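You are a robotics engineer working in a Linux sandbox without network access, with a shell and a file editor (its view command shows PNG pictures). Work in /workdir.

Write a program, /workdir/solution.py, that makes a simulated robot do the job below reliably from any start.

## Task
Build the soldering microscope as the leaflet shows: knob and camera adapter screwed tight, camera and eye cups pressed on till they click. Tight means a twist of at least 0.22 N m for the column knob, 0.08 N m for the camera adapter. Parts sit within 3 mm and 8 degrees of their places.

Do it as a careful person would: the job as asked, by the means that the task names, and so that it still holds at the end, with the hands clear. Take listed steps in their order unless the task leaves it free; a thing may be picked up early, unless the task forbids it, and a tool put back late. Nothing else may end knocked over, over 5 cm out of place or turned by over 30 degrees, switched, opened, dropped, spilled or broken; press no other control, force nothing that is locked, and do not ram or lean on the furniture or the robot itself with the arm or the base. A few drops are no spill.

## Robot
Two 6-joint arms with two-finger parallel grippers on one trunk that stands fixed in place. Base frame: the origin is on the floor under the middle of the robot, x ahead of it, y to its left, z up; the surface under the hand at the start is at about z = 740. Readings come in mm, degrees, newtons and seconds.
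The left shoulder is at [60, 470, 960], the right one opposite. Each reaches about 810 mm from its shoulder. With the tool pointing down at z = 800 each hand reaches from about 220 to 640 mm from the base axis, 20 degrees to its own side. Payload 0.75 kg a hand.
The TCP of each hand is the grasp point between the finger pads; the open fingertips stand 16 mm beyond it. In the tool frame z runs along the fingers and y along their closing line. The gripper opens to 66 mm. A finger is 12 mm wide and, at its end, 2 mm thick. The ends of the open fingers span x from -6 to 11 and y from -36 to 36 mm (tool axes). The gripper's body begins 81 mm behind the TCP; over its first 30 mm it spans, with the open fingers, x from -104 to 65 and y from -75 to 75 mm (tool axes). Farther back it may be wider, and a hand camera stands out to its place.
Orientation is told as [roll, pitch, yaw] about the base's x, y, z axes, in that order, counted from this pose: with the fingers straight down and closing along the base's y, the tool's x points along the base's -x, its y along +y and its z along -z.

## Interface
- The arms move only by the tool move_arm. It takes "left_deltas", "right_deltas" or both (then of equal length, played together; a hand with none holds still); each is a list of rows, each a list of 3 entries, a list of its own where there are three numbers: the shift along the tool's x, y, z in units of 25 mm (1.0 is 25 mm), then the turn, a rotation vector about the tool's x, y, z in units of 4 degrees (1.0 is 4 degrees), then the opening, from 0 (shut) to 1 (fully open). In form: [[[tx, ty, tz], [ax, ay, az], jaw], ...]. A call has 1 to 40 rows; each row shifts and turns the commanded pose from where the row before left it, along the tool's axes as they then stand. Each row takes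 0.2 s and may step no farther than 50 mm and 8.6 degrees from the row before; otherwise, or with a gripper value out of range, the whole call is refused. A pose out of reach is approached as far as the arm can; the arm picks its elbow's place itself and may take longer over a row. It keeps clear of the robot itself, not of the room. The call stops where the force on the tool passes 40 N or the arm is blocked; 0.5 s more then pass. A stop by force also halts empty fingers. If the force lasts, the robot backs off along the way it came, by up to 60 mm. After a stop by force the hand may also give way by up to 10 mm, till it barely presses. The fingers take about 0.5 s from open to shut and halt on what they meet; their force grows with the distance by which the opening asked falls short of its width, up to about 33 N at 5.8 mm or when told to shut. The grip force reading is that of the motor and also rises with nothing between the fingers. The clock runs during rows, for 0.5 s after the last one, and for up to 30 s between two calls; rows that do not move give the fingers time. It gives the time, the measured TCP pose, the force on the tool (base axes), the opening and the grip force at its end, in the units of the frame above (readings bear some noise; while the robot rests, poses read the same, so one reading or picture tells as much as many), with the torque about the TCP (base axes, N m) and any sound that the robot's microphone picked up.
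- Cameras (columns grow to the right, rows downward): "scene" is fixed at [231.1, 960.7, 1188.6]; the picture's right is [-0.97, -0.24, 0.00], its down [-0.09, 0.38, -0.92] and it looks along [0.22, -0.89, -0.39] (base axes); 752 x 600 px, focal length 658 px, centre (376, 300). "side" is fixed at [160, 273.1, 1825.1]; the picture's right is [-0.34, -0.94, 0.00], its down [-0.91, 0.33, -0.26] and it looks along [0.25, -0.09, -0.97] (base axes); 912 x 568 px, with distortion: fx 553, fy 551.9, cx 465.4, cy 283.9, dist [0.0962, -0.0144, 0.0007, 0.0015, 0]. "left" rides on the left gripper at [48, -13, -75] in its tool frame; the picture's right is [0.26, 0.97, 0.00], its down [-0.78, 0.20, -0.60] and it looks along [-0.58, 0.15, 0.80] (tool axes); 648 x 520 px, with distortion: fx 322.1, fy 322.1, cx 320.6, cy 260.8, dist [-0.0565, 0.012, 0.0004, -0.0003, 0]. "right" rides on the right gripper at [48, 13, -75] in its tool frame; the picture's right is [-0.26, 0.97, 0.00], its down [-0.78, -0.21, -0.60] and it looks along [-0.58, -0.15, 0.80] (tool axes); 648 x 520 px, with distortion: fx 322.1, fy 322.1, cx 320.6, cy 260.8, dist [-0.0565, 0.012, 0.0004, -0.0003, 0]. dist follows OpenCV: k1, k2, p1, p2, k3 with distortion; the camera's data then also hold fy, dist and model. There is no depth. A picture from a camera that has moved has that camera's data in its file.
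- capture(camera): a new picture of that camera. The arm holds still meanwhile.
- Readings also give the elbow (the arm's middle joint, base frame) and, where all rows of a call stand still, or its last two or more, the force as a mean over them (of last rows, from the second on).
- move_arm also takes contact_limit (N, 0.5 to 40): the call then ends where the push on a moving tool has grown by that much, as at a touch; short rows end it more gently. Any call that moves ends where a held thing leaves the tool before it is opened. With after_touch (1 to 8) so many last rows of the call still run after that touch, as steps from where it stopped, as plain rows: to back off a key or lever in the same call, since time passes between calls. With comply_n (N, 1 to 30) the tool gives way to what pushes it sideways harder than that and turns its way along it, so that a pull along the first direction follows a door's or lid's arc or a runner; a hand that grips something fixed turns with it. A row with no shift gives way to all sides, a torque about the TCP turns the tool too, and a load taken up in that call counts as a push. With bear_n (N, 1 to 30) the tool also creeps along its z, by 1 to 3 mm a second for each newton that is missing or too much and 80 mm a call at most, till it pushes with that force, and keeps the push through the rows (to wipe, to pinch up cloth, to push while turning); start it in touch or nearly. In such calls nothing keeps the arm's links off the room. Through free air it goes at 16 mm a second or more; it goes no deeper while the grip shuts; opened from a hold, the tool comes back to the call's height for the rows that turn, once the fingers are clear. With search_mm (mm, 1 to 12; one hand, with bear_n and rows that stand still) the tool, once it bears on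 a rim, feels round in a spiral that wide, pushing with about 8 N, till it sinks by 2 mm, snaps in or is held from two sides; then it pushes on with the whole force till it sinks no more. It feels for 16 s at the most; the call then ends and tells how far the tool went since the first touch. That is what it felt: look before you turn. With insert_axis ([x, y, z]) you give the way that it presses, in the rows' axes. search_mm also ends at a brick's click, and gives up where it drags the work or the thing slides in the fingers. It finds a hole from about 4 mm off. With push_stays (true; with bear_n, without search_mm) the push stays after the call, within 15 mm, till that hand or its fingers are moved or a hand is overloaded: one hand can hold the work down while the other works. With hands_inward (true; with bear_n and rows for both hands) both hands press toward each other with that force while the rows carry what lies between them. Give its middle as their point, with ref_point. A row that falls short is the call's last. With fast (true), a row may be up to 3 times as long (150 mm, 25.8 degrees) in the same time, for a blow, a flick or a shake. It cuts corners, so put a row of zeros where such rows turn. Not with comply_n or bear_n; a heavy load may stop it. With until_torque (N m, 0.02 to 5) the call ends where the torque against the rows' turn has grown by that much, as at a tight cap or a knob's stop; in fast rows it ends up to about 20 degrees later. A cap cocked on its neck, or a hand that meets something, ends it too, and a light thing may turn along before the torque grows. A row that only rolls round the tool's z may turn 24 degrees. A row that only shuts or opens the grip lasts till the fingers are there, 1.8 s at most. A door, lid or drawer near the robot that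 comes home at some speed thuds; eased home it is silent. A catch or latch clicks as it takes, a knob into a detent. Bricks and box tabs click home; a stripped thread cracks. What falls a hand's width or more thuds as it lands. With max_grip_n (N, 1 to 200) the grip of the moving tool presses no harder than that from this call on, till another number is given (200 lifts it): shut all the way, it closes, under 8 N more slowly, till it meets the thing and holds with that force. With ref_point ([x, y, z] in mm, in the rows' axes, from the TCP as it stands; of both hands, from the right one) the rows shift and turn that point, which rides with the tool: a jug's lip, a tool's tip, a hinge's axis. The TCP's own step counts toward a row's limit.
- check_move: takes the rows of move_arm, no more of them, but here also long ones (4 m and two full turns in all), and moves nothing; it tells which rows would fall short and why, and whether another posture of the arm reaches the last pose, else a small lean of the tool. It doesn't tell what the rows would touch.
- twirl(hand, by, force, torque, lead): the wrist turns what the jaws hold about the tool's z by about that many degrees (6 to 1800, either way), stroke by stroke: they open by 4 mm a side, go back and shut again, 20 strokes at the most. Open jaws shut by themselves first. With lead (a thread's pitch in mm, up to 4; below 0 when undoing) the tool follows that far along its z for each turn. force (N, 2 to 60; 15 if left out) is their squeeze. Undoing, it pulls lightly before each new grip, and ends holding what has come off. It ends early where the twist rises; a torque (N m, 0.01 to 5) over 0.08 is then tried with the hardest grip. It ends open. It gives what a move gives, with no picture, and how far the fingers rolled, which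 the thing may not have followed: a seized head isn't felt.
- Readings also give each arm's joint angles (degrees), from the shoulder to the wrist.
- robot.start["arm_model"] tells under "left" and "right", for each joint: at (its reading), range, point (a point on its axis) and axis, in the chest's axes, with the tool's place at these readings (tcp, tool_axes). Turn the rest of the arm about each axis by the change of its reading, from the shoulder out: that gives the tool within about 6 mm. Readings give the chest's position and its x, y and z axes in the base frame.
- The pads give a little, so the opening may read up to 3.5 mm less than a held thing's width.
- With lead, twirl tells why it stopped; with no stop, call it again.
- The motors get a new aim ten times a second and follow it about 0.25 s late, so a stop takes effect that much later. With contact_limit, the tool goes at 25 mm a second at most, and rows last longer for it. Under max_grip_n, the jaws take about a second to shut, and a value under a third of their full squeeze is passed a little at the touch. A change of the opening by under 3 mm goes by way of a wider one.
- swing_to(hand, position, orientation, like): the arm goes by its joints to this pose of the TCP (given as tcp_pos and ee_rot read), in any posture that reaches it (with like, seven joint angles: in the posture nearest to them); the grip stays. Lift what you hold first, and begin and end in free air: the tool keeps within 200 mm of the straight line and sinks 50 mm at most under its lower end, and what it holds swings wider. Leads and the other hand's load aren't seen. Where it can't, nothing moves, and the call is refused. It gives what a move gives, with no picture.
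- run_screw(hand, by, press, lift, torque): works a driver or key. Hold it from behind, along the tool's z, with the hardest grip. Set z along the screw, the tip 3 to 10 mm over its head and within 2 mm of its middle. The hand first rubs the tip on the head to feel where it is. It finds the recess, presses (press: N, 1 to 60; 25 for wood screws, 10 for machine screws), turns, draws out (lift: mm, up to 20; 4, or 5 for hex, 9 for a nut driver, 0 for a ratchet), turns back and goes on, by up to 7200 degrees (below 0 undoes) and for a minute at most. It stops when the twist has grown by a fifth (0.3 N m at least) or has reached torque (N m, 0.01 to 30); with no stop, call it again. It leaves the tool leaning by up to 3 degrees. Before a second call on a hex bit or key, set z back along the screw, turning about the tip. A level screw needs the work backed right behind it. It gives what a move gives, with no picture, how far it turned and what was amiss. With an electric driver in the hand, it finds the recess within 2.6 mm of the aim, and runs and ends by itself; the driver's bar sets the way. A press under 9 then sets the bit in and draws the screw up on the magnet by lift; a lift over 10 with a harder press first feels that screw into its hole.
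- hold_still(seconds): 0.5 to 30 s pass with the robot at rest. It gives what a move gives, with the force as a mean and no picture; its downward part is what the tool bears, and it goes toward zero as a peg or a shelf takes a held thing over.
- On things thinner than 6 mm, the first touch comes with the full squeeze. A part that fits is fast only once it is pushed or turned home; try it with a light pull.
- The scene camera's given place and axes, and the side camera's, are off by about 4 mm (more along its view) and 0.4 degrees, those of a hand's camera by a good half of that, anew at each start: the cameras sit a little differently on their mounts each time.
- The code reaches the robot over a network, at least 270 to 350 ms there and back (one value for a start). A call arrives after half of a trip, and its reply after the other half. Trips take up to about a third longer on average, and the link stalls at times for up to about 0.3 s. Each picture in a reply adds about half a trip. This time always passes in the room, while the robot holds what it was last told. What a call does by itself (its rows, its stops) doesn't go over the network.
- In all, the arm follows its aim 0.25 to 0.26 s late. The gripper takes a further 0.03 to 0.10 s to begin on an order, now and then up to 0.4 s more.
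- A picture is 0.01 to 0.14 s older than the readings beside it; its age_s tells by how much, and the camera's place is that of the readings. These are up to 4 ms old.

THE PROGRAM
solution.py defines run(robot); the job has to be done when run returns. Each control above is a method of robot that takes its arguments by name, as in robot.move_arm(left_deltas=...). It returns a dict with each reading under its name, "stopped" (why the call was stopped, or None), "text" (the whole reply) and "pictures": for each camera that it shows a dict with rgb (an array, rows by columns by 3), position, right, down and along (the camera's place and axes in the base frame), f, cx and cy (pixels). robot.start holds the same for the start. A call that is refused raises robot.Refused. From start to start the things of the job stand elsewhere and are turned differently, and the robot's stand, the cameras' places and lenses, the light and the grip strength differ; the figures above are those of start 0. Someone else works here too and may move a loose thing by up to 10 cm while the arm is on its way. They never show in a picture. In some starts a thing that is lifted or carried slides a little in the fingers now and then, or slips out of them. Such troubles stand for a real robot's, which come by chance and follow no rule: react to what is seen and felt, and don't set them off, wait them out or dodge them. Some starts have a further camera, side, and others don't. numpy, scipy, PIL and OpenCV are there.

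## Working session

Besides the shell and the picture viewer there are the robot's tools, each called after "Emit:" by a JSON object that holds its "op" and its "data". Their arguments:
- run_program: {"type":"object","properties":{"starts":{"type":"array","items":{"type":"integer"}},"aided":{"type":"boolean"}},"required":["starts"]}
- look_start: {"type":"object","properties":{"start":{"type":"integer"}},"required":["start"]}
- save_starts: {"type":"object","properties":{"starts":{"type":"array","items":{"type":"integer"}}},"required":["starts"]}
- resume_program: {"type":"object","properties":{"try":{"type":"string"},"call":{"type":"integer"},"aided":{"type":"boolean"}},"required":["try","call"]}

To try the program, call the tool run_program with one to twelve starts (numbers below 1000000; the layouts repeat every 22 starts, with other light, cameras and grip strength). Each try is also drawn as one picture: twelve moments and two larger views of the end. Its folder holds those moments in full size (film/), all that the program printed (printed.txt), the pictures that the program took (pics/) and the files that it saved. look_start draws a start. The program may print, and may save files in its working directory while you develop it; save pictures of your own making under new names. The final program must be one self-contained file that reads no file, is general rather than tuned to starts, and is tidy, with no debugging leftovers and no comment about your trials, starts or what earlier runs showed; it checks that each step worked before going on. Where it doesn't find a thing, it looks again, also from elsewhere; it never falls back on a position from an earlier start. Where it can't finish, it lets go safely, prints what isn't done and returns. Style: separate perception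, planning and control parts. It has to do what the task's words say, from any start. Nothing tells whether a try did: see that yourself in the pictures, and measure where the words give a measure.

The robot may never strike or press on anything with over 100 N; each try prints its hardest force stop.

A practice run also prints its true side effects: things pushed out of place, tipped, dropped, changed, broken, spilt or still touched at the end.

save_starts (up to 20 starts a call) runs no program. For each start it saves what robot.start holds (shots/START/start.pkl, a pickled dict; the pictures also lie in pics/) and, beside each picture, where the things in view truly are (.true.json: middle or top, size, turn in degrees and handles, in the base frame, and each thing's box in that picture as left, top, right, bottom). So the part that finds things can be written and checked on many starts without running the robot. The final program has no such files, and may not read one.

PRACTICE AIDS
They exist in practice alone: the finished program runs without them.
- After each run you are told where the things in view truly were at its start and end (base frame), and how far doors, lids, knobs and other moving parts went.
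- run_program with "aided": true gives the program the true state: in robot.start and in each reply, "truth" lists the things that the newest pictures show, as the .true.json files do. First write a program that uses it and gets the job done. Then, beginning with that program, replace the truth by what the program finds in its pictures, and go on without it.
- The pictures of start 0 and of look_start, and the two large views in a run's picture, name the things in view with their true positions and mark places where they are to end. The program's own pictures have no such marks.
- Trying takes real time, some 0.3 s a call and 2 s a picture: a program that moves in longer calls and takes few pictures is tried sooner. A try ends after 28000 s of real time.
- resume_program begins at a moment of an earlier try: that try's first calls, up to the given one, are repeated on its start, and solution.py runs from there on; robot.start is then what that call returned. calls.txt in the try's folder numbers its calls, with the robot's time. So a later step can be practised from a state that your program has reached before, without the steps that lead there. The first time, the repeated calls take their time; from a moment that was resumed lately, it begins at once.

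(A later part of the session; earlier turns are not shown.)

```bash
cd /workdir; cat src/j_fitting.py src/i_handling.py
```

```text
# ======================================================================================
# Control: fitting a part to its mate
# ======================================================================================


class Mating:
    """A part on its way to the pose `goal` at its seat; its places are those of its mouth, in a frame at the mate's entrance."""

    def __init__(self, world, step, goal):
        self.world, self.step, self.thing = world, step, step.thing
        self.mouth = inverse(goal) @ step.goal(world) @ pose(step.mouth)

    @property
    def gate(self):
        return self.step.goal(self.world) @ pose(self.step.mouth + self.step.travel * UP)

    @property
    def axis(self):
        return self.gate[:3, 2]

    @property
    def state(self):
        return inverse(self.gate) @ self.thing.pose @ self.mouth

    @property
    def aside(self):
        return norm(self.state[:2, 3])

    @property
    def depth(self):
        return -self.state[2, 3]

    @property
    def height(self):
        """How far the part is from its seat."""
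        return self.step.travel - self.depth

    @property
    def is_home(self):
        return abs(self.height) < 2 and self.aside < 2.2 and norm(vec_of(self.state[:3, :3])) < 6

    def has_entered(self, margin=0.0):
        """Whether the mate guides the part, or else the part is so well over it that it may be let go."""
        if self.step.drop > self.step.travel:
            return (self.aside < 0.6 + margin and self.depth > -3.5) or (self.aside < 1.6 and self.depth > 0.6)
        return self.aside < 2.5 + 0.3 * self.depth and self.depth > margin + min(1.8, 0.55 * self.step.travel)

    def place(self, height, aside=(0, 0), turn=None):
        """The part's pose with its mouth at some height over the entrance."""
        return self.gate @ pose((*aside, height), turn) @ inverse(self.mouth)


class Strokes:
    """Turns a part on its thread by arcs about the thread's axis, with a new grip for each."""

    def __init__(self, arm, mating, opening):
        self.arm, self.mating, self.opening = arm, mating, opening
        self.grip, self.turned = inverse(arm.hold.place), 0.0
        self.first, self.last = 0, 0

    def tool(self, turn):
        sunk = min(self.turned / 360 * self.mating.step.pitch + 0.4, self.mating.step.travel)
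        return self.mating.place(-sunk, turn=rot_z(turn)) @ self.grip

    @property
    def at(self):
        return yaw_of(inverse(self.mating.gate) @ self.arm.tool @ inverse(self.grip) @ self.mating.mouth)

    def limit(self, space, way, most):
        """How far the hand can go round one way, in reach and with room."""
        turn, before = 0, self.arm.q
        while abs(turn) < most:
            tool = self.tool(turn + way)
            q, low = space.reach(tool), shifted(tool, -self.mating.step.travel * self.mating.axis)
            if q is None or np.abs(q - before).max() > 26 or awkwardness(q) > 2.8 or room_of(space.field, low[None], self.opening)[0] < LEAST_ROOM:
                break
            turn, before = turn + way, q
        return turn

    def find_range(self, space):
        self.last = self.limit(space, -5, 90)
        self.first = self.limit(space, 5, 115 + self.last)

    def sweep(self, share):
        """The room that the arm takes on a share of its range."""
        tools = [self.tool(turn) for turn in np.linspace(self.first * share, self.last * share, 6)]
        return [arm_solid(self.arm.hand, self.arm.calibration.rough_joints(tool), tool, self.opening) for tool in tools]

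    def arc(self, end, pace):
        """Postures on the way to a turn, at most `pace` degrees apart, and closer where the wrist swings fast."""
        turns = np.linspace(self.at, end, 25)
        postures = self.arm.calibration.rough_joints(np.array([self.tool(turn) for turn in turns]))
        length = np.r_[0, np.cumsum(np.fmax(np.abs(np.diff(turns)) / pace, np.abs(np.diff(postures, axis=0)).max(1) / 13) + 1e-9)]
        return self.arm.postures_along([self.tool(turn) for turn in np.interp(eased(length[-1]) * length[-1], length, turns)])

    def turn(self, press=0.0, pace=6.0, **options):
        """Grips the part and turns it on; returns how far."""
        arm, start = self.arm, self.at
        arm.jaw = 0.0
        arm.push(self.arc(self.last, pace), -press * self.mating.axis, wait=1, **options)
        self.turned += start - self.at
        return start - self.at

    def go_back(self):
        arm, goal = self.arm, self.tool(self.first)
        arm.jaw = self.opening / FULL_OPENING
        arm.follow(self.arc(self.first, 7.0), wait=1)
        for _ in range(2):
            if norm(twist_between(goal, arm.tool)[:3]) > 3.5:
                note("  back", twist_between(goal, arm.tool)[:3], arm.stopped or "")
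                arm.learn(goal, 0.5)
                RunUp(arm, goal, self.mating.axis).to(goal)


class Fitting(Mating):
    """One hand brings the part that it holds home, while the other watches or holds the work."""

    def __init__(self, handler, arm, step, goal):
        super().__init__(handler.world, step, goal)
        self.handler, self.shop, self.arm = handler, handler.shop, arm
        self.helper, self.run_up, self.name = None, None, step.kind.name

    def tool(self, height, aside=(0, 0)):
        return self.place(height, aside) @ inverse(self.arm.hold.place)

    def look(self, shaken=False):
        self.handler.look(self.arm, self.helper, shaken)

    def hover(self):
        """Brings the part's mouth close over its mate, and the other hand's camera beside it."""
        self.shop.go(self.arm, [self.tool(height) for height in (30, 45)])
        self.look()
        tell(self, "above", FIT)
        self.helper = self.shop.watch(self.arm, self.gate[:3, 3] + 8 * self.axis)
        self.run_up = RunUp(self.arm, self.tool(0), self.axis)
        for height, gain in ((15, 0.9), (4, 0.7)):
            self.run_up.to(self.tool(height))
            self.arm.learn(self.tool(height), gain)
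            self.look()
            tell(self, "hover", FIT)

    def enter(self):
        """Dips the part's mouth at its mate till it goes in."""
        step, random = self.step, np.random.default_rng(0)
        for attempt in range(14):
            aside = random.normal(size=2) * 0.06 * attempt * (step.drop < step.travel)
            self.run_up.to(self.tool(-min(5.0, step.travel + 1), aside))
            tell(self, "try", aside)
            if self.has_entered(0.4) or attempt % 3 == 1:
                self.look(shaken=True)
                tell(self, "look", FIT)
                if self.has_entered(0.04 * attempt * (step.drop > step.travel)):
                    return
            self.arm.learn(self.tool(0, aside), 0.6, self.axis)
        raise Setback(f"the {self.name} does not go in")

    def slide_home(self):
        """Lowers the part along its mate in short moves, backing off where it sticks, and presses it lightly home."""
        arm, step, sticks = self.arm, self.step, 0
        while self.height > 4 and sticks < 3:
            depth = min(self.depth + 20, step.travel - 1)
            arm.press(self.tool(-depth), step=6.0)
            tell(self, "slid")
            if self.depth < depth - 5 or self.aside > 4:
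                sticks += 1
                arm.press(self.tool(2 - self.depth))
                self.look(shaken=True)
                tell(self, "stuck", FIT)
            elif depth == step.travel - 1:
                break
        for _ in range(2 * (sticks < 3)):
            if self.height > step.drop + 0.3:
                arm.press(self.tool(-step.travel - 1.5), -3 * self.axis)
                tell(self, "pressed")

    def touch(self):
        """Centres the part over a mate that may hold it from the first touch on, and sets it on lightly."""
        for _ in range(4):
            self.run_up.to(self.tool(4))
            tell(self, "hop")
            miss = self.aside
            self.arm.learn(self.tool(4), 0.6)
            if miss < 0.6:
                break
        self.look()
        tell(self, "look", FIT)
        self.run_up.to(self.tool(-1.5))
        tell(self, "touch")
        self.look(shaken=True)
        tell(self, "look", FIT, yaws())

    def snap(self):
        """Presses the part on, harder each time, till it clicks."""
        for force in (0, 4, 8, 12, 16, 20, 25, 30):
            self.arm.press(self.tool(-self.step.travel), -force * self.axis)
            tell(self, "press", force)
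            if "click" in self.arm.sound:
                return
            self.look(shaken=True)
            tell(self, "look", FIT, yaws())
        raise Setback(f"the {self.name} does not click")

    def screw(self):
        """Turns the part down its thread; tells whether its twist has then stopped three strokes running.

        A bearer that would turn along is held by the other hand or else pressed on its seat.
        """
        arm, step, self.helper, self.thing.is_caught = self.arm, self.step, None, True
        strokes, press, stops = Strokes(arm, self, self.handler.moves[arm.hand].opening), 0.0, 0
        if step.on is not None:
            strokes.find_range(self.shop.space(arm, alone=True))
            press = 14.0 * (not self.handler.steady(arm.partner, step.on.thing, map(strokes.sweep, (1.0, 0.7, 0.4, 0.0))))
        if arm.partner.jaw > 0:
            self.shop.park(arm.partner)
        strokes.find_range(self.shop.space(arm))
        note("range", strokes.first, strokes.last, press)
        if strokes.first - strokes.last < 20:
            raise Setback(f"there is no room to turn the {self.name}")
        strokes.turn(max(press, 2.0))
        tell(self, "turn")
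        while stops < 3 and strokes.turned < 360 * (step.travel / step.pitch + 3):
            strokes.go_back()
            turned = strokes.turn(press, 3.0 if stops else 6.0, until_torque=step.twist + 0.08)
            tell(self, "turn", strokes.turned, turned, arm.opening, arm.torque * 100, yaws(arm))
            if self.handler.is_empty(arm):
                return False
            stops = 1 + stops * (turned < 10) if "torque" in (arm.stopped or "") else 0
        self.strokes = strokes
        return stops == 3

    def confirm(self):
        """Looks at the part that was let go, if need be from elsewhere too, and makes sure that it sits in its place."""
        arm, step, thing = self.arm, self.step, self.thing
        for turn in (None, 40, -40):
            thing.pose, thing.cov = self.place(-step.travel), spread(1.5, 2.0)
            if turn is not None:
                sight = rot_z(turn) @ unit((thing.middle - shoulder(arm.hand)) * [1, 1, 0]) - 0.6 * UP
                self.shop.face(arm, thing.middle, np.add((130, 180, 250), thing.kind.radius), sight)
            fit = self.shop.look(arm, [thing], self.helper, shaken=True)
            tell(self, "left", FIT, yaws())
            if fit.support(thing) > 0.6 and self.is_home:
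                return
        tilts = [None] + [rot_vec(rot_z(turn) @ (10, 0, 0)) for turn in (0, 90, 180, 270)]
        places = [self.place(height, turn=tilt) for height in np.linspace(-step.travel, 0, 3) for tilt in tilts]
        if best_place(thing, places, spread(2.5, 4.0), fit.views, self.world) < 0.5:
            raise self.handler.lose(thing, "is not in its place")
        tell(self, "found")
        thing.is_caught = thing.is_caught and self.depth > 1.5
        raise Setback(f"the {self.name} does not sit right")

    def finish(self, is_fast=True):
        for arm in (self.arm, self.arm.partner):
            if arm.jaw == 0:
                self.handler.let_go(arm)
        self.confirm()
        if not is_fast:
            raise Setback(f"the {self.name} is not tight")
        self.thing.seat_on(self.step.bearer(self.world))

    def run(self):
        if not self.thing.is_caught:
            self.hover()
            if self.step.pitch or self.step.clicks:
                self.touch()
            else:
                self.enter()
                self.slide_home()
        if self.step.clicks:
            self.snap()
        self.finish(self.screw() if self.step.pitch else True)
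# ======================================================================================
# Control: taking hold of parts and putting them down
# ======================================================================================


class Handler:
    """Picks, carries and pushes parts; it knows each hand's latest move, and where a part went astray."""

    def __init__(self, shop):
        self.shop, self.world = shop, shop.world
        self.moves, self.astray = {}, None

    def lose(self, thing, why):
        self.astray, thing.pose, thing.is_caught = thing.middle, None, False
        return Setback(f"the {thing.kind.name} {why}")

    def is_empty(self, arm):
        return arm.opening < self.moves[arm.hand].width - 6

    def inspect(self, arm, thing, earlier=()):
        """Looks at a loose part and at those round it, and notes which are no longer there."""
        others = [t for t in self.world.loose() if t is not thing]
        others = sorted(others, key=lambda t: norm(t.middle - thing.middle))[:0 if earlier else 3]
        for loose in (thing, *others):
            self.world.loosen(loose, 2.0 if loose is thing else 0.7)
        fit = self.shop.look(arm, [thing, *others], earlier=earlier)
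        note("inspect", thing, fit, *[f"{t.kind.name} {fit.tally([t])}" for t in others])
        for loose in (thing, *others):
            if fit.misses(loose, fit.views[:1], 0.45 if loose is thing else 0.25):
                raise self.lose(loose, "is not where it was")
        return fit.views[0]

    def close_on(self, arm, move, look):
        """Brings the fingers round a part, with a look on the way, and shuts them; returns its pose in the tool frame."""
        thing, self.moves[arm.hand], arm.jaw = move.thing, move, move.opening / FULL_OPENING

        def tool(back):
            return shifted(thing.pose @ move.grip @ pose(-back * UP), -1.5 * (thing.kind is WASHER) * UP)

        self.shop.go(arm, [tool(back) for back in (45, 60, 80)])
        if norm(arm.tool[:3, 3] - tool(0)[:3, 3]) > 54:
            arm.glide(tool(45), 10.0)
        run_up = RunUp(arm, tool(10), -tool(0)[:3, 2])
        run_up.to(tool(28))
        arm.learn(tool(28), 0.9)
        look()
        for _ in range(3):
            run_up.to(tool(0))
            miss = twist_between(tool(0), arm.tool)[:3]
            note("in", miss, arm.stopped or "")
            if norm(miss) < 1.6 or arm.stopped:
                break
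            arm.learn(tool(0), 0.7)
        if norm(miss) > 3.5:
            raise Setback(f"the fingers do not get round the {thing.kind.name}")
        place = inverse(arm.tool) @ thing.pose
        arm.set_jaw(0, 5)
        note("shut", move.width, arm.opening)
        if not -4.5 < arm.opening - move.width < 2.5:
            raise Setback(f"the fingers have not closed on the {thing.kind.name}")
        return shifted(place, [0, -apply(place, move.grip[:3, 3])[1], 0])

    def pick(self, move):
        """Takes a part up; returns the arm, or None if the part lies otherwise than was thought."""
        thing, planned, tool = move.thing, move.thing.pose, move.thing.pose @ move.grip
        arm = self.shop.take_arm(move.hand)
        arm.jaw = move.opening / FULL_OPENING
        sight, side = (tool @ arm.calibration.mount)[:3, 2], tool[:3, 1]
        slant = sight * [0.7, 0.7, 1] + side * math.copysign(0.6, side @ (thing.middle - shoulder(arm.hand))) - 0.2 * UP
        near = arm.calibration.joints(tool @ pose(-30 * UP))
        self.shop.face(arm, thing.middle, np.add((150, 200, 280), thing.kind.radius), slant, near)
        far = self.inspect(arm, thing)
        if thing.kind.difference(planned, thing.pose) > 6:
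            return None
        arm.hold = Hold(thing, self.close_on(arm, move, lambda: self.inspect(arm, thing, [far])), move.contact)
        arm.glide(shifted(arm.tool, move.lift))
        self.look(arm)
        note("held", thing, FIT, twist_between(arm.hold.rest, arm.hold.place))
        return arm

    def look(self, arm, helper=None, shaken=False):
        """Looks at a held part, and makes sure that it is still there."""
        self.shop.look(arm, (), helper, shaken=shaken)
        if self.is_empty(arm):
            raise Setback(f"the {arm.held.kind.name} has slipped from the fingers")

    def let_go(self, arm):
        arm.relax()
        arm.hold = None
        arm.set_jaw(self.moves[arm.hand].opening if arm.hand in self.moves else arm.opening, 4)
        arm.glide(arm.tool @ pose(-38 * UP), 10.0)

    def set_down(self, arm, goal):
        thing = arm.held

        def tool(rise):
            return shifted(goal, rise * UP) @ inverse(arm.hold.place)

        self.shop.go(arm, [tool(rise) for rise in (30, 50, 80)])
        self.look(arm)
        arm.glide(tool(-1.0), 7.0)
        for _ in range(2):
            if thing.pose[2, 3] > goal[2, 3] + 1.5:
                arm.glide(tool(-2.0), 3.0)
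        note("down", twist_between(tool(0), arm.tool), arm.force)
        self.let_go(arm)
        self.inspect(arm, thing)

    def steady(self, arm, thing, choices):
        """A hand takes hold of a seated part, clear of the first set of solids that allows it; tells whether it could."""
        move = next(filter(None, (self.shop.planner(thing, solids).in_place([arm.hand]) for solids in choices)), None)
        if move is not None:
            note("steady", move.width, (thing.pose @ move.grip)[:3, 2], move.grip[:3, 3])
            self.close_on(arm, move, lambda: self.shop.look(arm, [thing]))
        return move is not None

    def straighten(self, step):
        """Turns a seated part that has swung aside back to its place, with the tips of shut fingers."""
        thing, move = step.thing, self.shop.planner(step.thing).poke(step.swing(self.world))
        if move is None:
            raise Setback(f"the {thing.kind.name} cannot be set straight")
        arm = self.shop.take_arm(move.hand)
        self.moves[arm.hand], arm.jaw = move, 0.0

        def tool(back):
            straight = turned_about(thing.pose, apply(thing.pose, step.mouth), rot_z(step.swing(self.world)))
            return shifted(straight @ move.grip, back * move.lift)

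        def swung():
            return (thing.pose @ move.grip - tool(0))[:3, 3] @ move.lift

        self.shop.go(arm, [tool(swung() + back) for back in (22, 35)])
        run_up, aim = RunUp(arm, tool(0), move.lift), 0.0
        run_up.to(tool(swung() + 7))
        arm.learn(tool(swung() + 7), 0.8)
        for attempt in range(4):
            self.shop.look(arm, [thing], shaken=True)
            note("poke", thing, FIT, step.swing(self.world), swung(), twist_between(tool(0), arm.tool)[:3], arm.force, yaws())
            if swung() < 0.6:
                break
            aim = max(aim - 0.7 * swung() * (attempt > 0), -4.0)
            run_up.to(tool(aim))
        arm.glide(tool(swung() + 25), 8.0)
```

```bash
cd /workdir; cat src/g_control.py src/h_scene.py
```

```text
# ======================================================================================
# Control: moving soft arms with friction to where they should be
# ======================================================================================

STILL = ([0.0, 0.0, 0.0], [0.0, 0.0, 0.0])
PLAY = np.array([0.25, 0.6, 0.48, 0.2, 0.14, 0.36])
STIFFNESS = np.array([1.2, 3.0, 3.3, 0.5, 0.45, 0.17])


def eased(length):
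    """Shares of a way of `length` full rows at which rows end, with a gentle start and stop."""
    steps = np.array([0.4, 0.8] + [1.0] * max(math.ceil(length - 2.4), 0) + [0.7, 0.35, 0.15])
    return np.cumsum(steps) / steps.sum()


class Arm:
    """One arm with its gripper and camera.

    A joint stays put while its command lies within its play of it, and trails the command by that much while
    it moves. `slack` is the command less the reading; each move is led by the play.
    """

    def __init__(self, robot, hand):
        self.robot, self.hand = robot, hand
        self.calibration = Calibration(hand)
        self.slack, self.jaw = np.zeros(6), 1.0
        self.hold, self.partner = None, None
        self.read(robot.start)

    def settle_on(self, T):
        """Refines the coarse joint readings so that they give the finer reading of the tool's pose."""
        for _ in range(3):
            now, points, axes = chain(self.hand, self.q)
            change = np.c_[np.radians(np.cross(axes, now[:3, 3] - points)), 3 * axes]
            gap = twist_between(now, T) * [1, 1, 1, 3, 3, 3]
            self.q = self.q + np.linalg.solve(change @ change.T + 0.02 * np.eye(6), change @ gap)

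    def read(self, reply):
        roll, pitch, yaw = reply[f"{self.hand}_ee_rot"]
        self.q = np.delete(np.array(reply[f"{self.hand}_joint angles"], float), 2)
        self.settle_on(pose(reply[f"{self.hand}_tcp_pos"], rot_z(yaw) @ rot_y(pitch) @ rot_x(roll) @ TOOL_DOWN))
        self.opening = float(reply[f"{self.hand}_opening"])
        self.force = np.array(reply[f"{self.hand}_wrist_force"], float)
        self.torque = np.array(reply[f"{self.hand}_wrist_torque"], float)
        self.stopped = reply.get("stopped")
        self.sound = " ".join(line for line in reply.get("text", "").lower().splitlines() if line.startswith("heard"))
        if self.hold is not None:
            self.held.pose = self.tool @ self.hold.place

    @property
    def held(self):
        return self.hold and self.hold.thing

    @property
    def tool(self):
        return self.calibration.tool(self.q)

    @property
    def solid(self):
        return arm_solid(self.hand, self.q, self.tool, self.opening)

    def picture(self):
        """A new view from the hand's camera, whose pose is still the motors' reading."""
        return View(self.robot.capture(camera=self.hand)["pictures"][self.hand])

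    def send(self, commands, rest=2, wait=0, **options):
        """Plays commanded joint postures as rows, with some rows at rest before and after."""
        rows, command = [STILL] * wait, self.q + self.slack
        before = forward(self.hand, command)
        for command in commands:
            after = forward(self.hand, command)
            step = inverse(before) @ after
            turn = vec_of(step[:3, :3]).round(4)
            count = max(1, math.ceil(norm(step[:3, 3]) / 48), math.ceil(norm(turn) / 8.3))
            rows += [((rot_vec(-turn * k / count) @ step[:3, 3] / (25 * count)).tolist(), (turn / (4 * count)).tolist())
                     for k in range(count)]
            before = after
        rows = [[*row, self.jaw] for row in rows + [STILL] * rest]
        for first in range(0, len(rows), 40):
            reply, resting = self.robot.move_arm(**{f"{self.hand}_deltas": rows[first:first + 40]}, **options), self.partner.q
            self.read(reply)
            self.partner.read(reply)
            self.partner.slack = self.partner.slack + resting - self.partner.q
            if self.stopped:
                break
        self.slack = np.zeros(6) if self.stopped else command - self.q
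        if self.held is not None and "left the tool" in (self.stopped or ""):
            raise Setback(f"the {self.held.kind.name} slipped from the fingers")

    def lead(self, postures):
        """For each posture in turn, the slack with which each joint gets there; a joint at rest is eased."""
        slacks, before, slack = [], self.q, self.slack
        for q in postures:
            moving = np.abs(q - before) > 0.004
            slack = np.where(moving, np.sign(q - before) * PLAY, np.clip(slack, -0.6 * PLAY, 0.6 * PLAY))
            slacks.append(slack)
            before = np.where(moving, q, before)
        return np.array(slacks)

    def follow(self, postures, **options):
        """Moves through joint postures in free air."""
        start, slacks = self.q, self.lead(postures)
        self.send(np.array(postures) + slacks, **options)
        if not self.stopped:
            way = np.sign(slacks[-1]) * (np.abs(slacks[-1]) >= PLAY)
            arrived = (way != 0) & (((self.q - start) * way > 0.04) | (np.abs(postures[-1] - start) > 4))
            self.slack = np.where(arrived, way * PLAY, np.clip(self.slack, -PLAY, PLAY))

    def shift(self, offsets, **options):
        """Moves the command through some offsets from where it is, without turning it."""
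        command = forward(self.hand, self.q + self.slack)
        commands = joints_for(self.hand, np.array([shifted(command, offset) for offset in offsets]))
        if np.isnan(commands).any():
            raise Setback(f"the {self.hand} arm cannot reach that far")
        self.send(commands, **options)

    def travel(self, postures, gaps):
        """Moves along a route, the slower the less room there is."""
        tools = forward(self.hand, postures)
        steps = np.array([twist_between(a, b) for a, b in zip(tools, tools[1:])])
        rows = np.max([np.linalg.norm(steps[:, :3], axis=1) / 36, np.linalg.norm(steps[:, 3:], axis=1) / 7,
                       np.abs(np.diff(postures, axis=0)).max(1) / 8], 0)
        pace = np.clip(gaps[1:] / TRAVEL_GAP, 0.4, 1.0 if self.hold is None else 0.75)
        length = np.r_[0, np.cumsum(rows / pace + 1e-9)]
        places = eased(length[-1]) * length[-1]
        self.follow(np.array([np.interp(places, length, column) for column in postures.T]).T)

    def postures_along(self, poses):
        """Joint readings for true tool poses that lead on from where the tool is."""
        here = self.calibration.joints(self.tool)
        postures = [self.calibration.joints(T) for T in poses]
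        if here is None or any(q is None for q in postures):
            raise Setback(f"the {self.hand} arm cannot reach that far")
        return np.array(postures) + (self.q - here if np.abs(self.q - here).max() < 1 else 0)

    def line(self, goal, step):
        """Tool poses on the straight way to a goal, at most `step` mm apart."""
        start = self.tool
        twist = twist_between(start, goal)
        length = max(norm(twist[:3]), 4 * norm(twist[3:])) / step
        shares = eased(length) if length > 2 else np.array([0.45, 0.85, 1.0])
        return [nudged(start, twist * share) for share in shares]

    def glide(self, goal, step=14.0, **options):
        """Moves the tool straight to a pose through free air."""
        self.follow(self.postures_along(self.line(goal, step)), **options)

    def push(self, postures, force, **options):
        """Follows postures while in touch, with the joints wound up to exert a force at the TCP."""
        T, points, axes = chain(self.hand, self.q)
        windup = np.cross(axes, T[:3, 3] - points) @ force / 1000 / STIFFNESS
        shares = np.minimum(np.arange(1, len(postures) + 1) / min(len(postures), 3), 1)
        self.send(np.array(postures) + self.lead(postures) + np.outer(shares, windup), **options)

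    def press(self, goal, force=(0, 0, 0), step=3.0, **options):
        """Moves the tool straight toward a pose while in touch."""
        self.push(self.postures_along(self.line(goal, step)), force, **options)

    def learn(self, goal, gain, free=None):
        """Corrects the slack by how far the arm has missed a goal, or only the line through it along `free`."""
        miss = twist_between(self.tool, goal)
        if free is not None:
            miss = np.r_[miss[:3] - free * (miss[:3] @ free), 0, 0, 0]
        here, there = self.postures_along([self.tool, nudged(self.tool, miss)])
        self.slack = self.slack - gain * (there - here)

    def relax(self):
        """Lets the command come back to where the arm is, so that it presses on nothing."""
        if np.abs(self.slack / PLAY).max() > 0.3:
            self.send([self.q + self.slack * share for share in (0.5, 0.15, 0.0)])

    def set_jaw(self, opening, rest=3, **options):
        self.jaw = float(np.clip(opening / FULL_OPENING, 0, 1))
        self.send([], rest=rest, **options)


class RunUp:
    """A repeatable way to bring an arm to poses along an axis.

    Each joint comes from the same side every time, and from far enough to take up its play.
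    """

    PROFILE = np.array([(1, 1), (1, 1), (0.85, 0.55), (0.68, 0.15), (0.5, 0), (0.32, 0), (0.16, 0), (0.05, 0), (0, 0)])

    def __init__(self, arm, goal, axis, rise=15.0):
        low, high = arm.postures_along([goal, shifted(goal, rise * axis)])
        T, points, axes = chain(arm.hand, low)
        self.arm, self.way = arm, high - low
        self.side = np.sign(self.way + 0.5 * PLAY * np.clip(np.cross(axes, T[:3, 3] - points) @ axis / 100, -1, 1))
        travel = np.maximum(self.side * self.way, 0)
        self.offsets = self.side * (self.PROFILE @ [travel, np.maximum(PLAY - travel, 0)] - PLAY)
        self.offsets[0] += 2 * self.side * PLAY

    def to(self, goal, **options):
        arm = self.arm
        end = arm.postures_along([goal])[0]
        back = float(np.clip((end + self.way - arm.q) @ self.way / (self.way @ self.way), 0, 1))
        lift = [arm.q + self.side * PLAY * lead + self.way * back * share for lead, share in ((0.6, 0.25), (1, 0.65))]
        arm.send(np.r_[lift, end + self.offsets], **options)

# ======================================================================================
# Control: taking the arms round the room, and looking
# ======================================================================================


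class Workshop:
    """The two arms and what they know of the table."""

    def __init__(self, robot):
        self.robot, self.world = robot, World()
        self.arms = {hand: Arm(robot, hand) for hand in HANDS}
        for hand, arm in self.arms.items():
            arm.partner = self.arms[OTHER[hand]]

    def space(self, arm, alone=False):
        """The room as an arm meets it now, or would without the other."""
        load = None if arm.held is None else apply(arm.hold.place, arm.held.kind.skin)
        field = self.world.field([arm.held], [] if alone else [arm.partner.solid])
        return Space(arm.calibration, field, max(arm.opening, arm.jaw * FULL_OPENING), load)

    def try_to_go(self, arm, postures, space=None):
        """Takes an arm to the first of some joint postures to which it has a free route; tells whether it had."""
        space = space or self.space(arm)
        routes = (space.route(arm.q, q) for q in itertools.islice((q for q in postures if q is not None), 4))
        route = next(filter(None, routes), None)
        if route is not None:
            arm.travel(*route)
            if arm.stopped:
                raise Setback(f"the {arm.hand} arm was stopped on its way: {arm.stopped}")
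        return route is not None

    def go(self, arm, tools):
        """Takes the tool to the first of some poses that leaves it room, or else to the roomiest."""
        space = self.space(arm)
        postures = [q for q in map(arm.calibration.joints, tools) if q is not None]
        if not self.try_to_go(arm, sorted(postures, key=lambda q: -min(space.gap(q), 17.0)), space):
            raise Setback(f"the {arm.hand} arm finds no free way")

    def face(self, arm, point, distances, direction, near=None, unhidden=True):
        """Points a hand's camera at a point; tells whether that could be done."""
        space = self.space(arm)
        obstacles = Solid.union([self.world.obstacles([arm.held, arm.partner.held]), arm.partner.solid]) if unhidden else None
        return self.try_to_go(arm, space.lookouts(point, distances, direction, arm.q if near is None else near, obstacles), space)

    def park(self, arm):
        """Takes an arm out of the way, if it has a free route."""
        return np.abs(arm.q - PARKED).max() < 6 or self.try_to_go(arm, [PARKED])

    def take_arm(self, hand):
        """The arm of that side, with the other one out of its way."""
        arm = self.arms[hand]
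        if not (self.park(arm.partner) or (self.park(arm) and self.park(arm.partner))):
            raise Setback(f"the {arm.partner.hand} arm finds no way out")
        return arm

    def shot(self, arm):
        """A picture from a hand's camera, with what both arms hide in it."""
        view, other = arm.picture(), arm.partner
        camera = inverse(arm.tool @ arm.calibration.mount)
        view.blockers = finger_blockers(camera @ arm.tool, arm.opening) + finger_blockers(camera @ other.tool, other.opening)
        view.blockers += other.solid.subset(np.s_[2:]).placed(camera).bounding_planes()
        return arm, view, arm.q

    def look(self, arm, things=(), helper=None, earlier=(), shaken=False):
        """Takes pictures, and fits the hands' cameras, what the first holds, the assembly and the given things to them."""
        seated = sorted(self.world.seated(), key=lambda t: t.solid.distance(arm.tool[None, :3, 3], 999)[0])
        shots = [self.shot(a) for a in (arm, helper) if a is not None]
        return self.interpret(shots, list(dict.fromkeys([*things, *seated[:4]])), earlier, shaken)

    def interpret(self, shots, things=(), earlier=(), shaken=False):
        """Fits cameras and things to new shots and earlier views, and learns from that where the arms truly are."""
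        world, (holder, first, posture), marks = self.world, shots[0], [self.world.mat, self.world.stand, *things]
        world.steady(shaken)
        changes = [arm.calibration.place(view, q) for arm, view, q in shots]
        views, hold = [view for _, view, _ in shots] + list(earlier), holder.hold
        before = {mover: mover.pose for mover in [world.stand, *world.seated(), *things, *views]}

        def run_fit():
            for mover, where in before.items():
                mover.pose = where
            if hold is not None:
                hold.ready(first.pose @ inverse(holder.calibration.mount))
            return Fit(views, marks + [holder.held] * (hold is not None), world, holder.held).run()

        fit = run_fit()
        if hold is not None:
            if hold.has_slipped(fit, holder.calibration.mount):
                fit = run_fit()
            hold.take_in(fit, holder.calibration.mount)
        placed = False
        for (arm, view, _), change in reversed(list(zip(shots, changes))):
            found, expected = fit.tally(marks, [view])
            placed = found > max(25, 0.5 * expected) or (placed and fit.support(holder.held, views[1:]) > 0.5)
            if placed:
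                arm.calibration.learn(change, twist_between(before[view], view.pose), view.cov, fit.cov_of(view))
                view.cov = fit.cov_of(view)
            else:
                view.pose = before[view]
        for thing in [world.stand, *things]:
            if fit.support(thing) < 0.5:
                thing.move_to((thing.bearer.pose @ inverse(before[thing.bearer]) if thing.seated else pose()) @ before[thing])
        if hold is not None:
            holder.held.pose = holder.calibration.tool(posture) @ hold.place
        return fit

    def watch(self, holder, point):
        """Brings the other hand's camera to where it sees a point from aside of the holder's line of sight."""
        helper, across = holder.partner, unit(holder.tool[:3, 1] * [1, 1, 0])
        natural = unit((point - shoulder(helper.hand)) * [1, 1, 0])
        direction = unit(across * np.sign(across @ natural) + natural) - 0.4 * UP
        return helper if self.face(helper, point, (150, 190, 250, 320), direction) else None

    def locate_stand(self):
        """Finds the mat with the stand on it; its pose then anchors everything else."""
        pictures = {name: picture for name, picture in self.robot.start["pictures"].items() if name not in HANDS}
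        for _ in range(3):
            views = [View(picture) for picture in pictures.values()]
            where = find_mat(views)
            if where is not None:
                both = Thing(MAT_WITH_STAND, where, spread((8, 8, 0), (0, 0, 1.5)))
                Fit(views, [both], self.world).run()
                self.world.mat.pose = self.world.stand.pose = both.pose
                return
            pictures = {name: self.robot.capture(camera=name)["pictures"][name] for name in pictures}
        raise Setback("the mat is not in sight")

    def sweep(self, arm, spots, turn=0.0):
        """Shots from above of some points of the bench, each from its distance and from a side of its own."""
        shots = []
        for index, (point, distance) in enumerate(spots):
            direction = unit(point - shoulder(arm.hand)) * [0.5, 0.5, 0] + rot_z(140 * index + turn) @ [0.25, 0, -1]
            if self.face(arm, point, (distance, distance + 70), direction, unhidden=False):
                shots.append(self.shot(arm))
        return shots

    def survey(self, turn=0.0):
        """Looks over the whole table with both hands; returns the views."""
        views = []
        for hand in HANDS:
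            arm, side = self.take_arm(hand), SIDE[hand]
            spots = [((0, 40 * side), 360), ((-50, 0), 330)]
            for row, y in enumerate((80, 200, 320, 450)):
                spots += [((x, y * side), 265 + x / 8) for x in (-140, 20, 180)[::1 - 2 * (row % 2)]]
            shots = self.sweep(arm, [(apply(self.world.mat.pose, (*spot, 15)), distance) for spot, distance in spots], turn)
            if not arm.calibration.is_mounted:
                arm.calibration.mount = fit_mount(hand, [(view, arm.opening) for _, view, _ in shots[::3]])
                arm.calibration.is_mounted = True
                for _, view, _ in shots:
                    view.blockers = finger_blockers(inverse(arm.calibration.mount), arm.opening)
            views += [self.interpret([shot]).views[0] for shot in shots]
        return views

    def take_stock(self):
        """Finds all that is on the table, with the arms kept well above it meanwhile."""
        world = self.world
        self.locate_stand()
        behind = apply(world.stand.pose, (COLUMN_X + 90, 0, 0))[0]
        world.clutter = [Solid.of(box((190, 1300), (-1200, 1200), (TABLE_Z, TABLE_Z + 85), WOOD)
                                  + box((behind, 1300), (-1200, 1200), (TABLE_Z, TABLE_Z + 280), WOOD))]
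        world.map_fixtures()
        views = self.survey()
        world.clutter = []
        finder = Finder(views, world)
        finder.find_leaflet()
        finder.find_cloths()
        for thing, guess in finder.find(world.parts).items():
            if guess.lift:
                world.clutter.append(Solid.of(tube(16, -guess.lift, -0.5, WOOD, at=thing.pose[:3, 3])))
        world.map_fixtures()

    def review(self):
        """Looks at the assembly with both hands, from either side of its front."""
        point, arms = apply(self.world.stand.pose, (30, 0, 150)), []
        for arm in self.arms.values():
            arm.jaw = 1.0
            if self.face(arm, point, (290, 340, 400), (0.8, -0.45 * SIDE[arm.hand], -0.4), unhidden=False):
                arms.append(arm)
        if not arms:
            raise Setback("no hand gets a view of the microscope")
        return self.interpret([self.shot(arm) for arm in arms], self.world.seated(), shaken=True)

    def planner(self, thing, further=()):
        return Planner(self.world, {hand: arm.calibration for hand, arm in self.arms.items()}, thing, further=further)

    def search(self, point=None, turn=0.0):
        """Looks for the parts that have gone astray, round a point or else all over the table."""
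        world = self.world
        for arm in self.arms.values():
            arm.jaw = 1.0
        if point is None:
            views = self.survey(turn)
        else:
            arm = self.take_arm(min(HANDS, key=lambda hand: norm(point - shoulder(hand))))
            spots = [(np.r_[point[:2], TABLE_Z + 20] + rot_z(turn + angle) @ (55, 0, 0), 270) for angle in (0, 90, 180, 270)]
            views = [self.interpret([shot]).views[0] for shot in self.sweep(arm, spots, turn)]
        if views:
            for thing in world.loose():
                world.loosen(thing)
                nearest = sorted(views, key=lambda view: norm(view.eye - thing.middle))[:4]
                where, fit = thing.pose, Fit(nearest, [thing], world).run(rough=False)
                if fit.support(thing) < 0.6:
                    thing.pose = None if fit.misses(thing) else where
            Finder(views, world).find([t for t in world.parts if t.pose is None])
```

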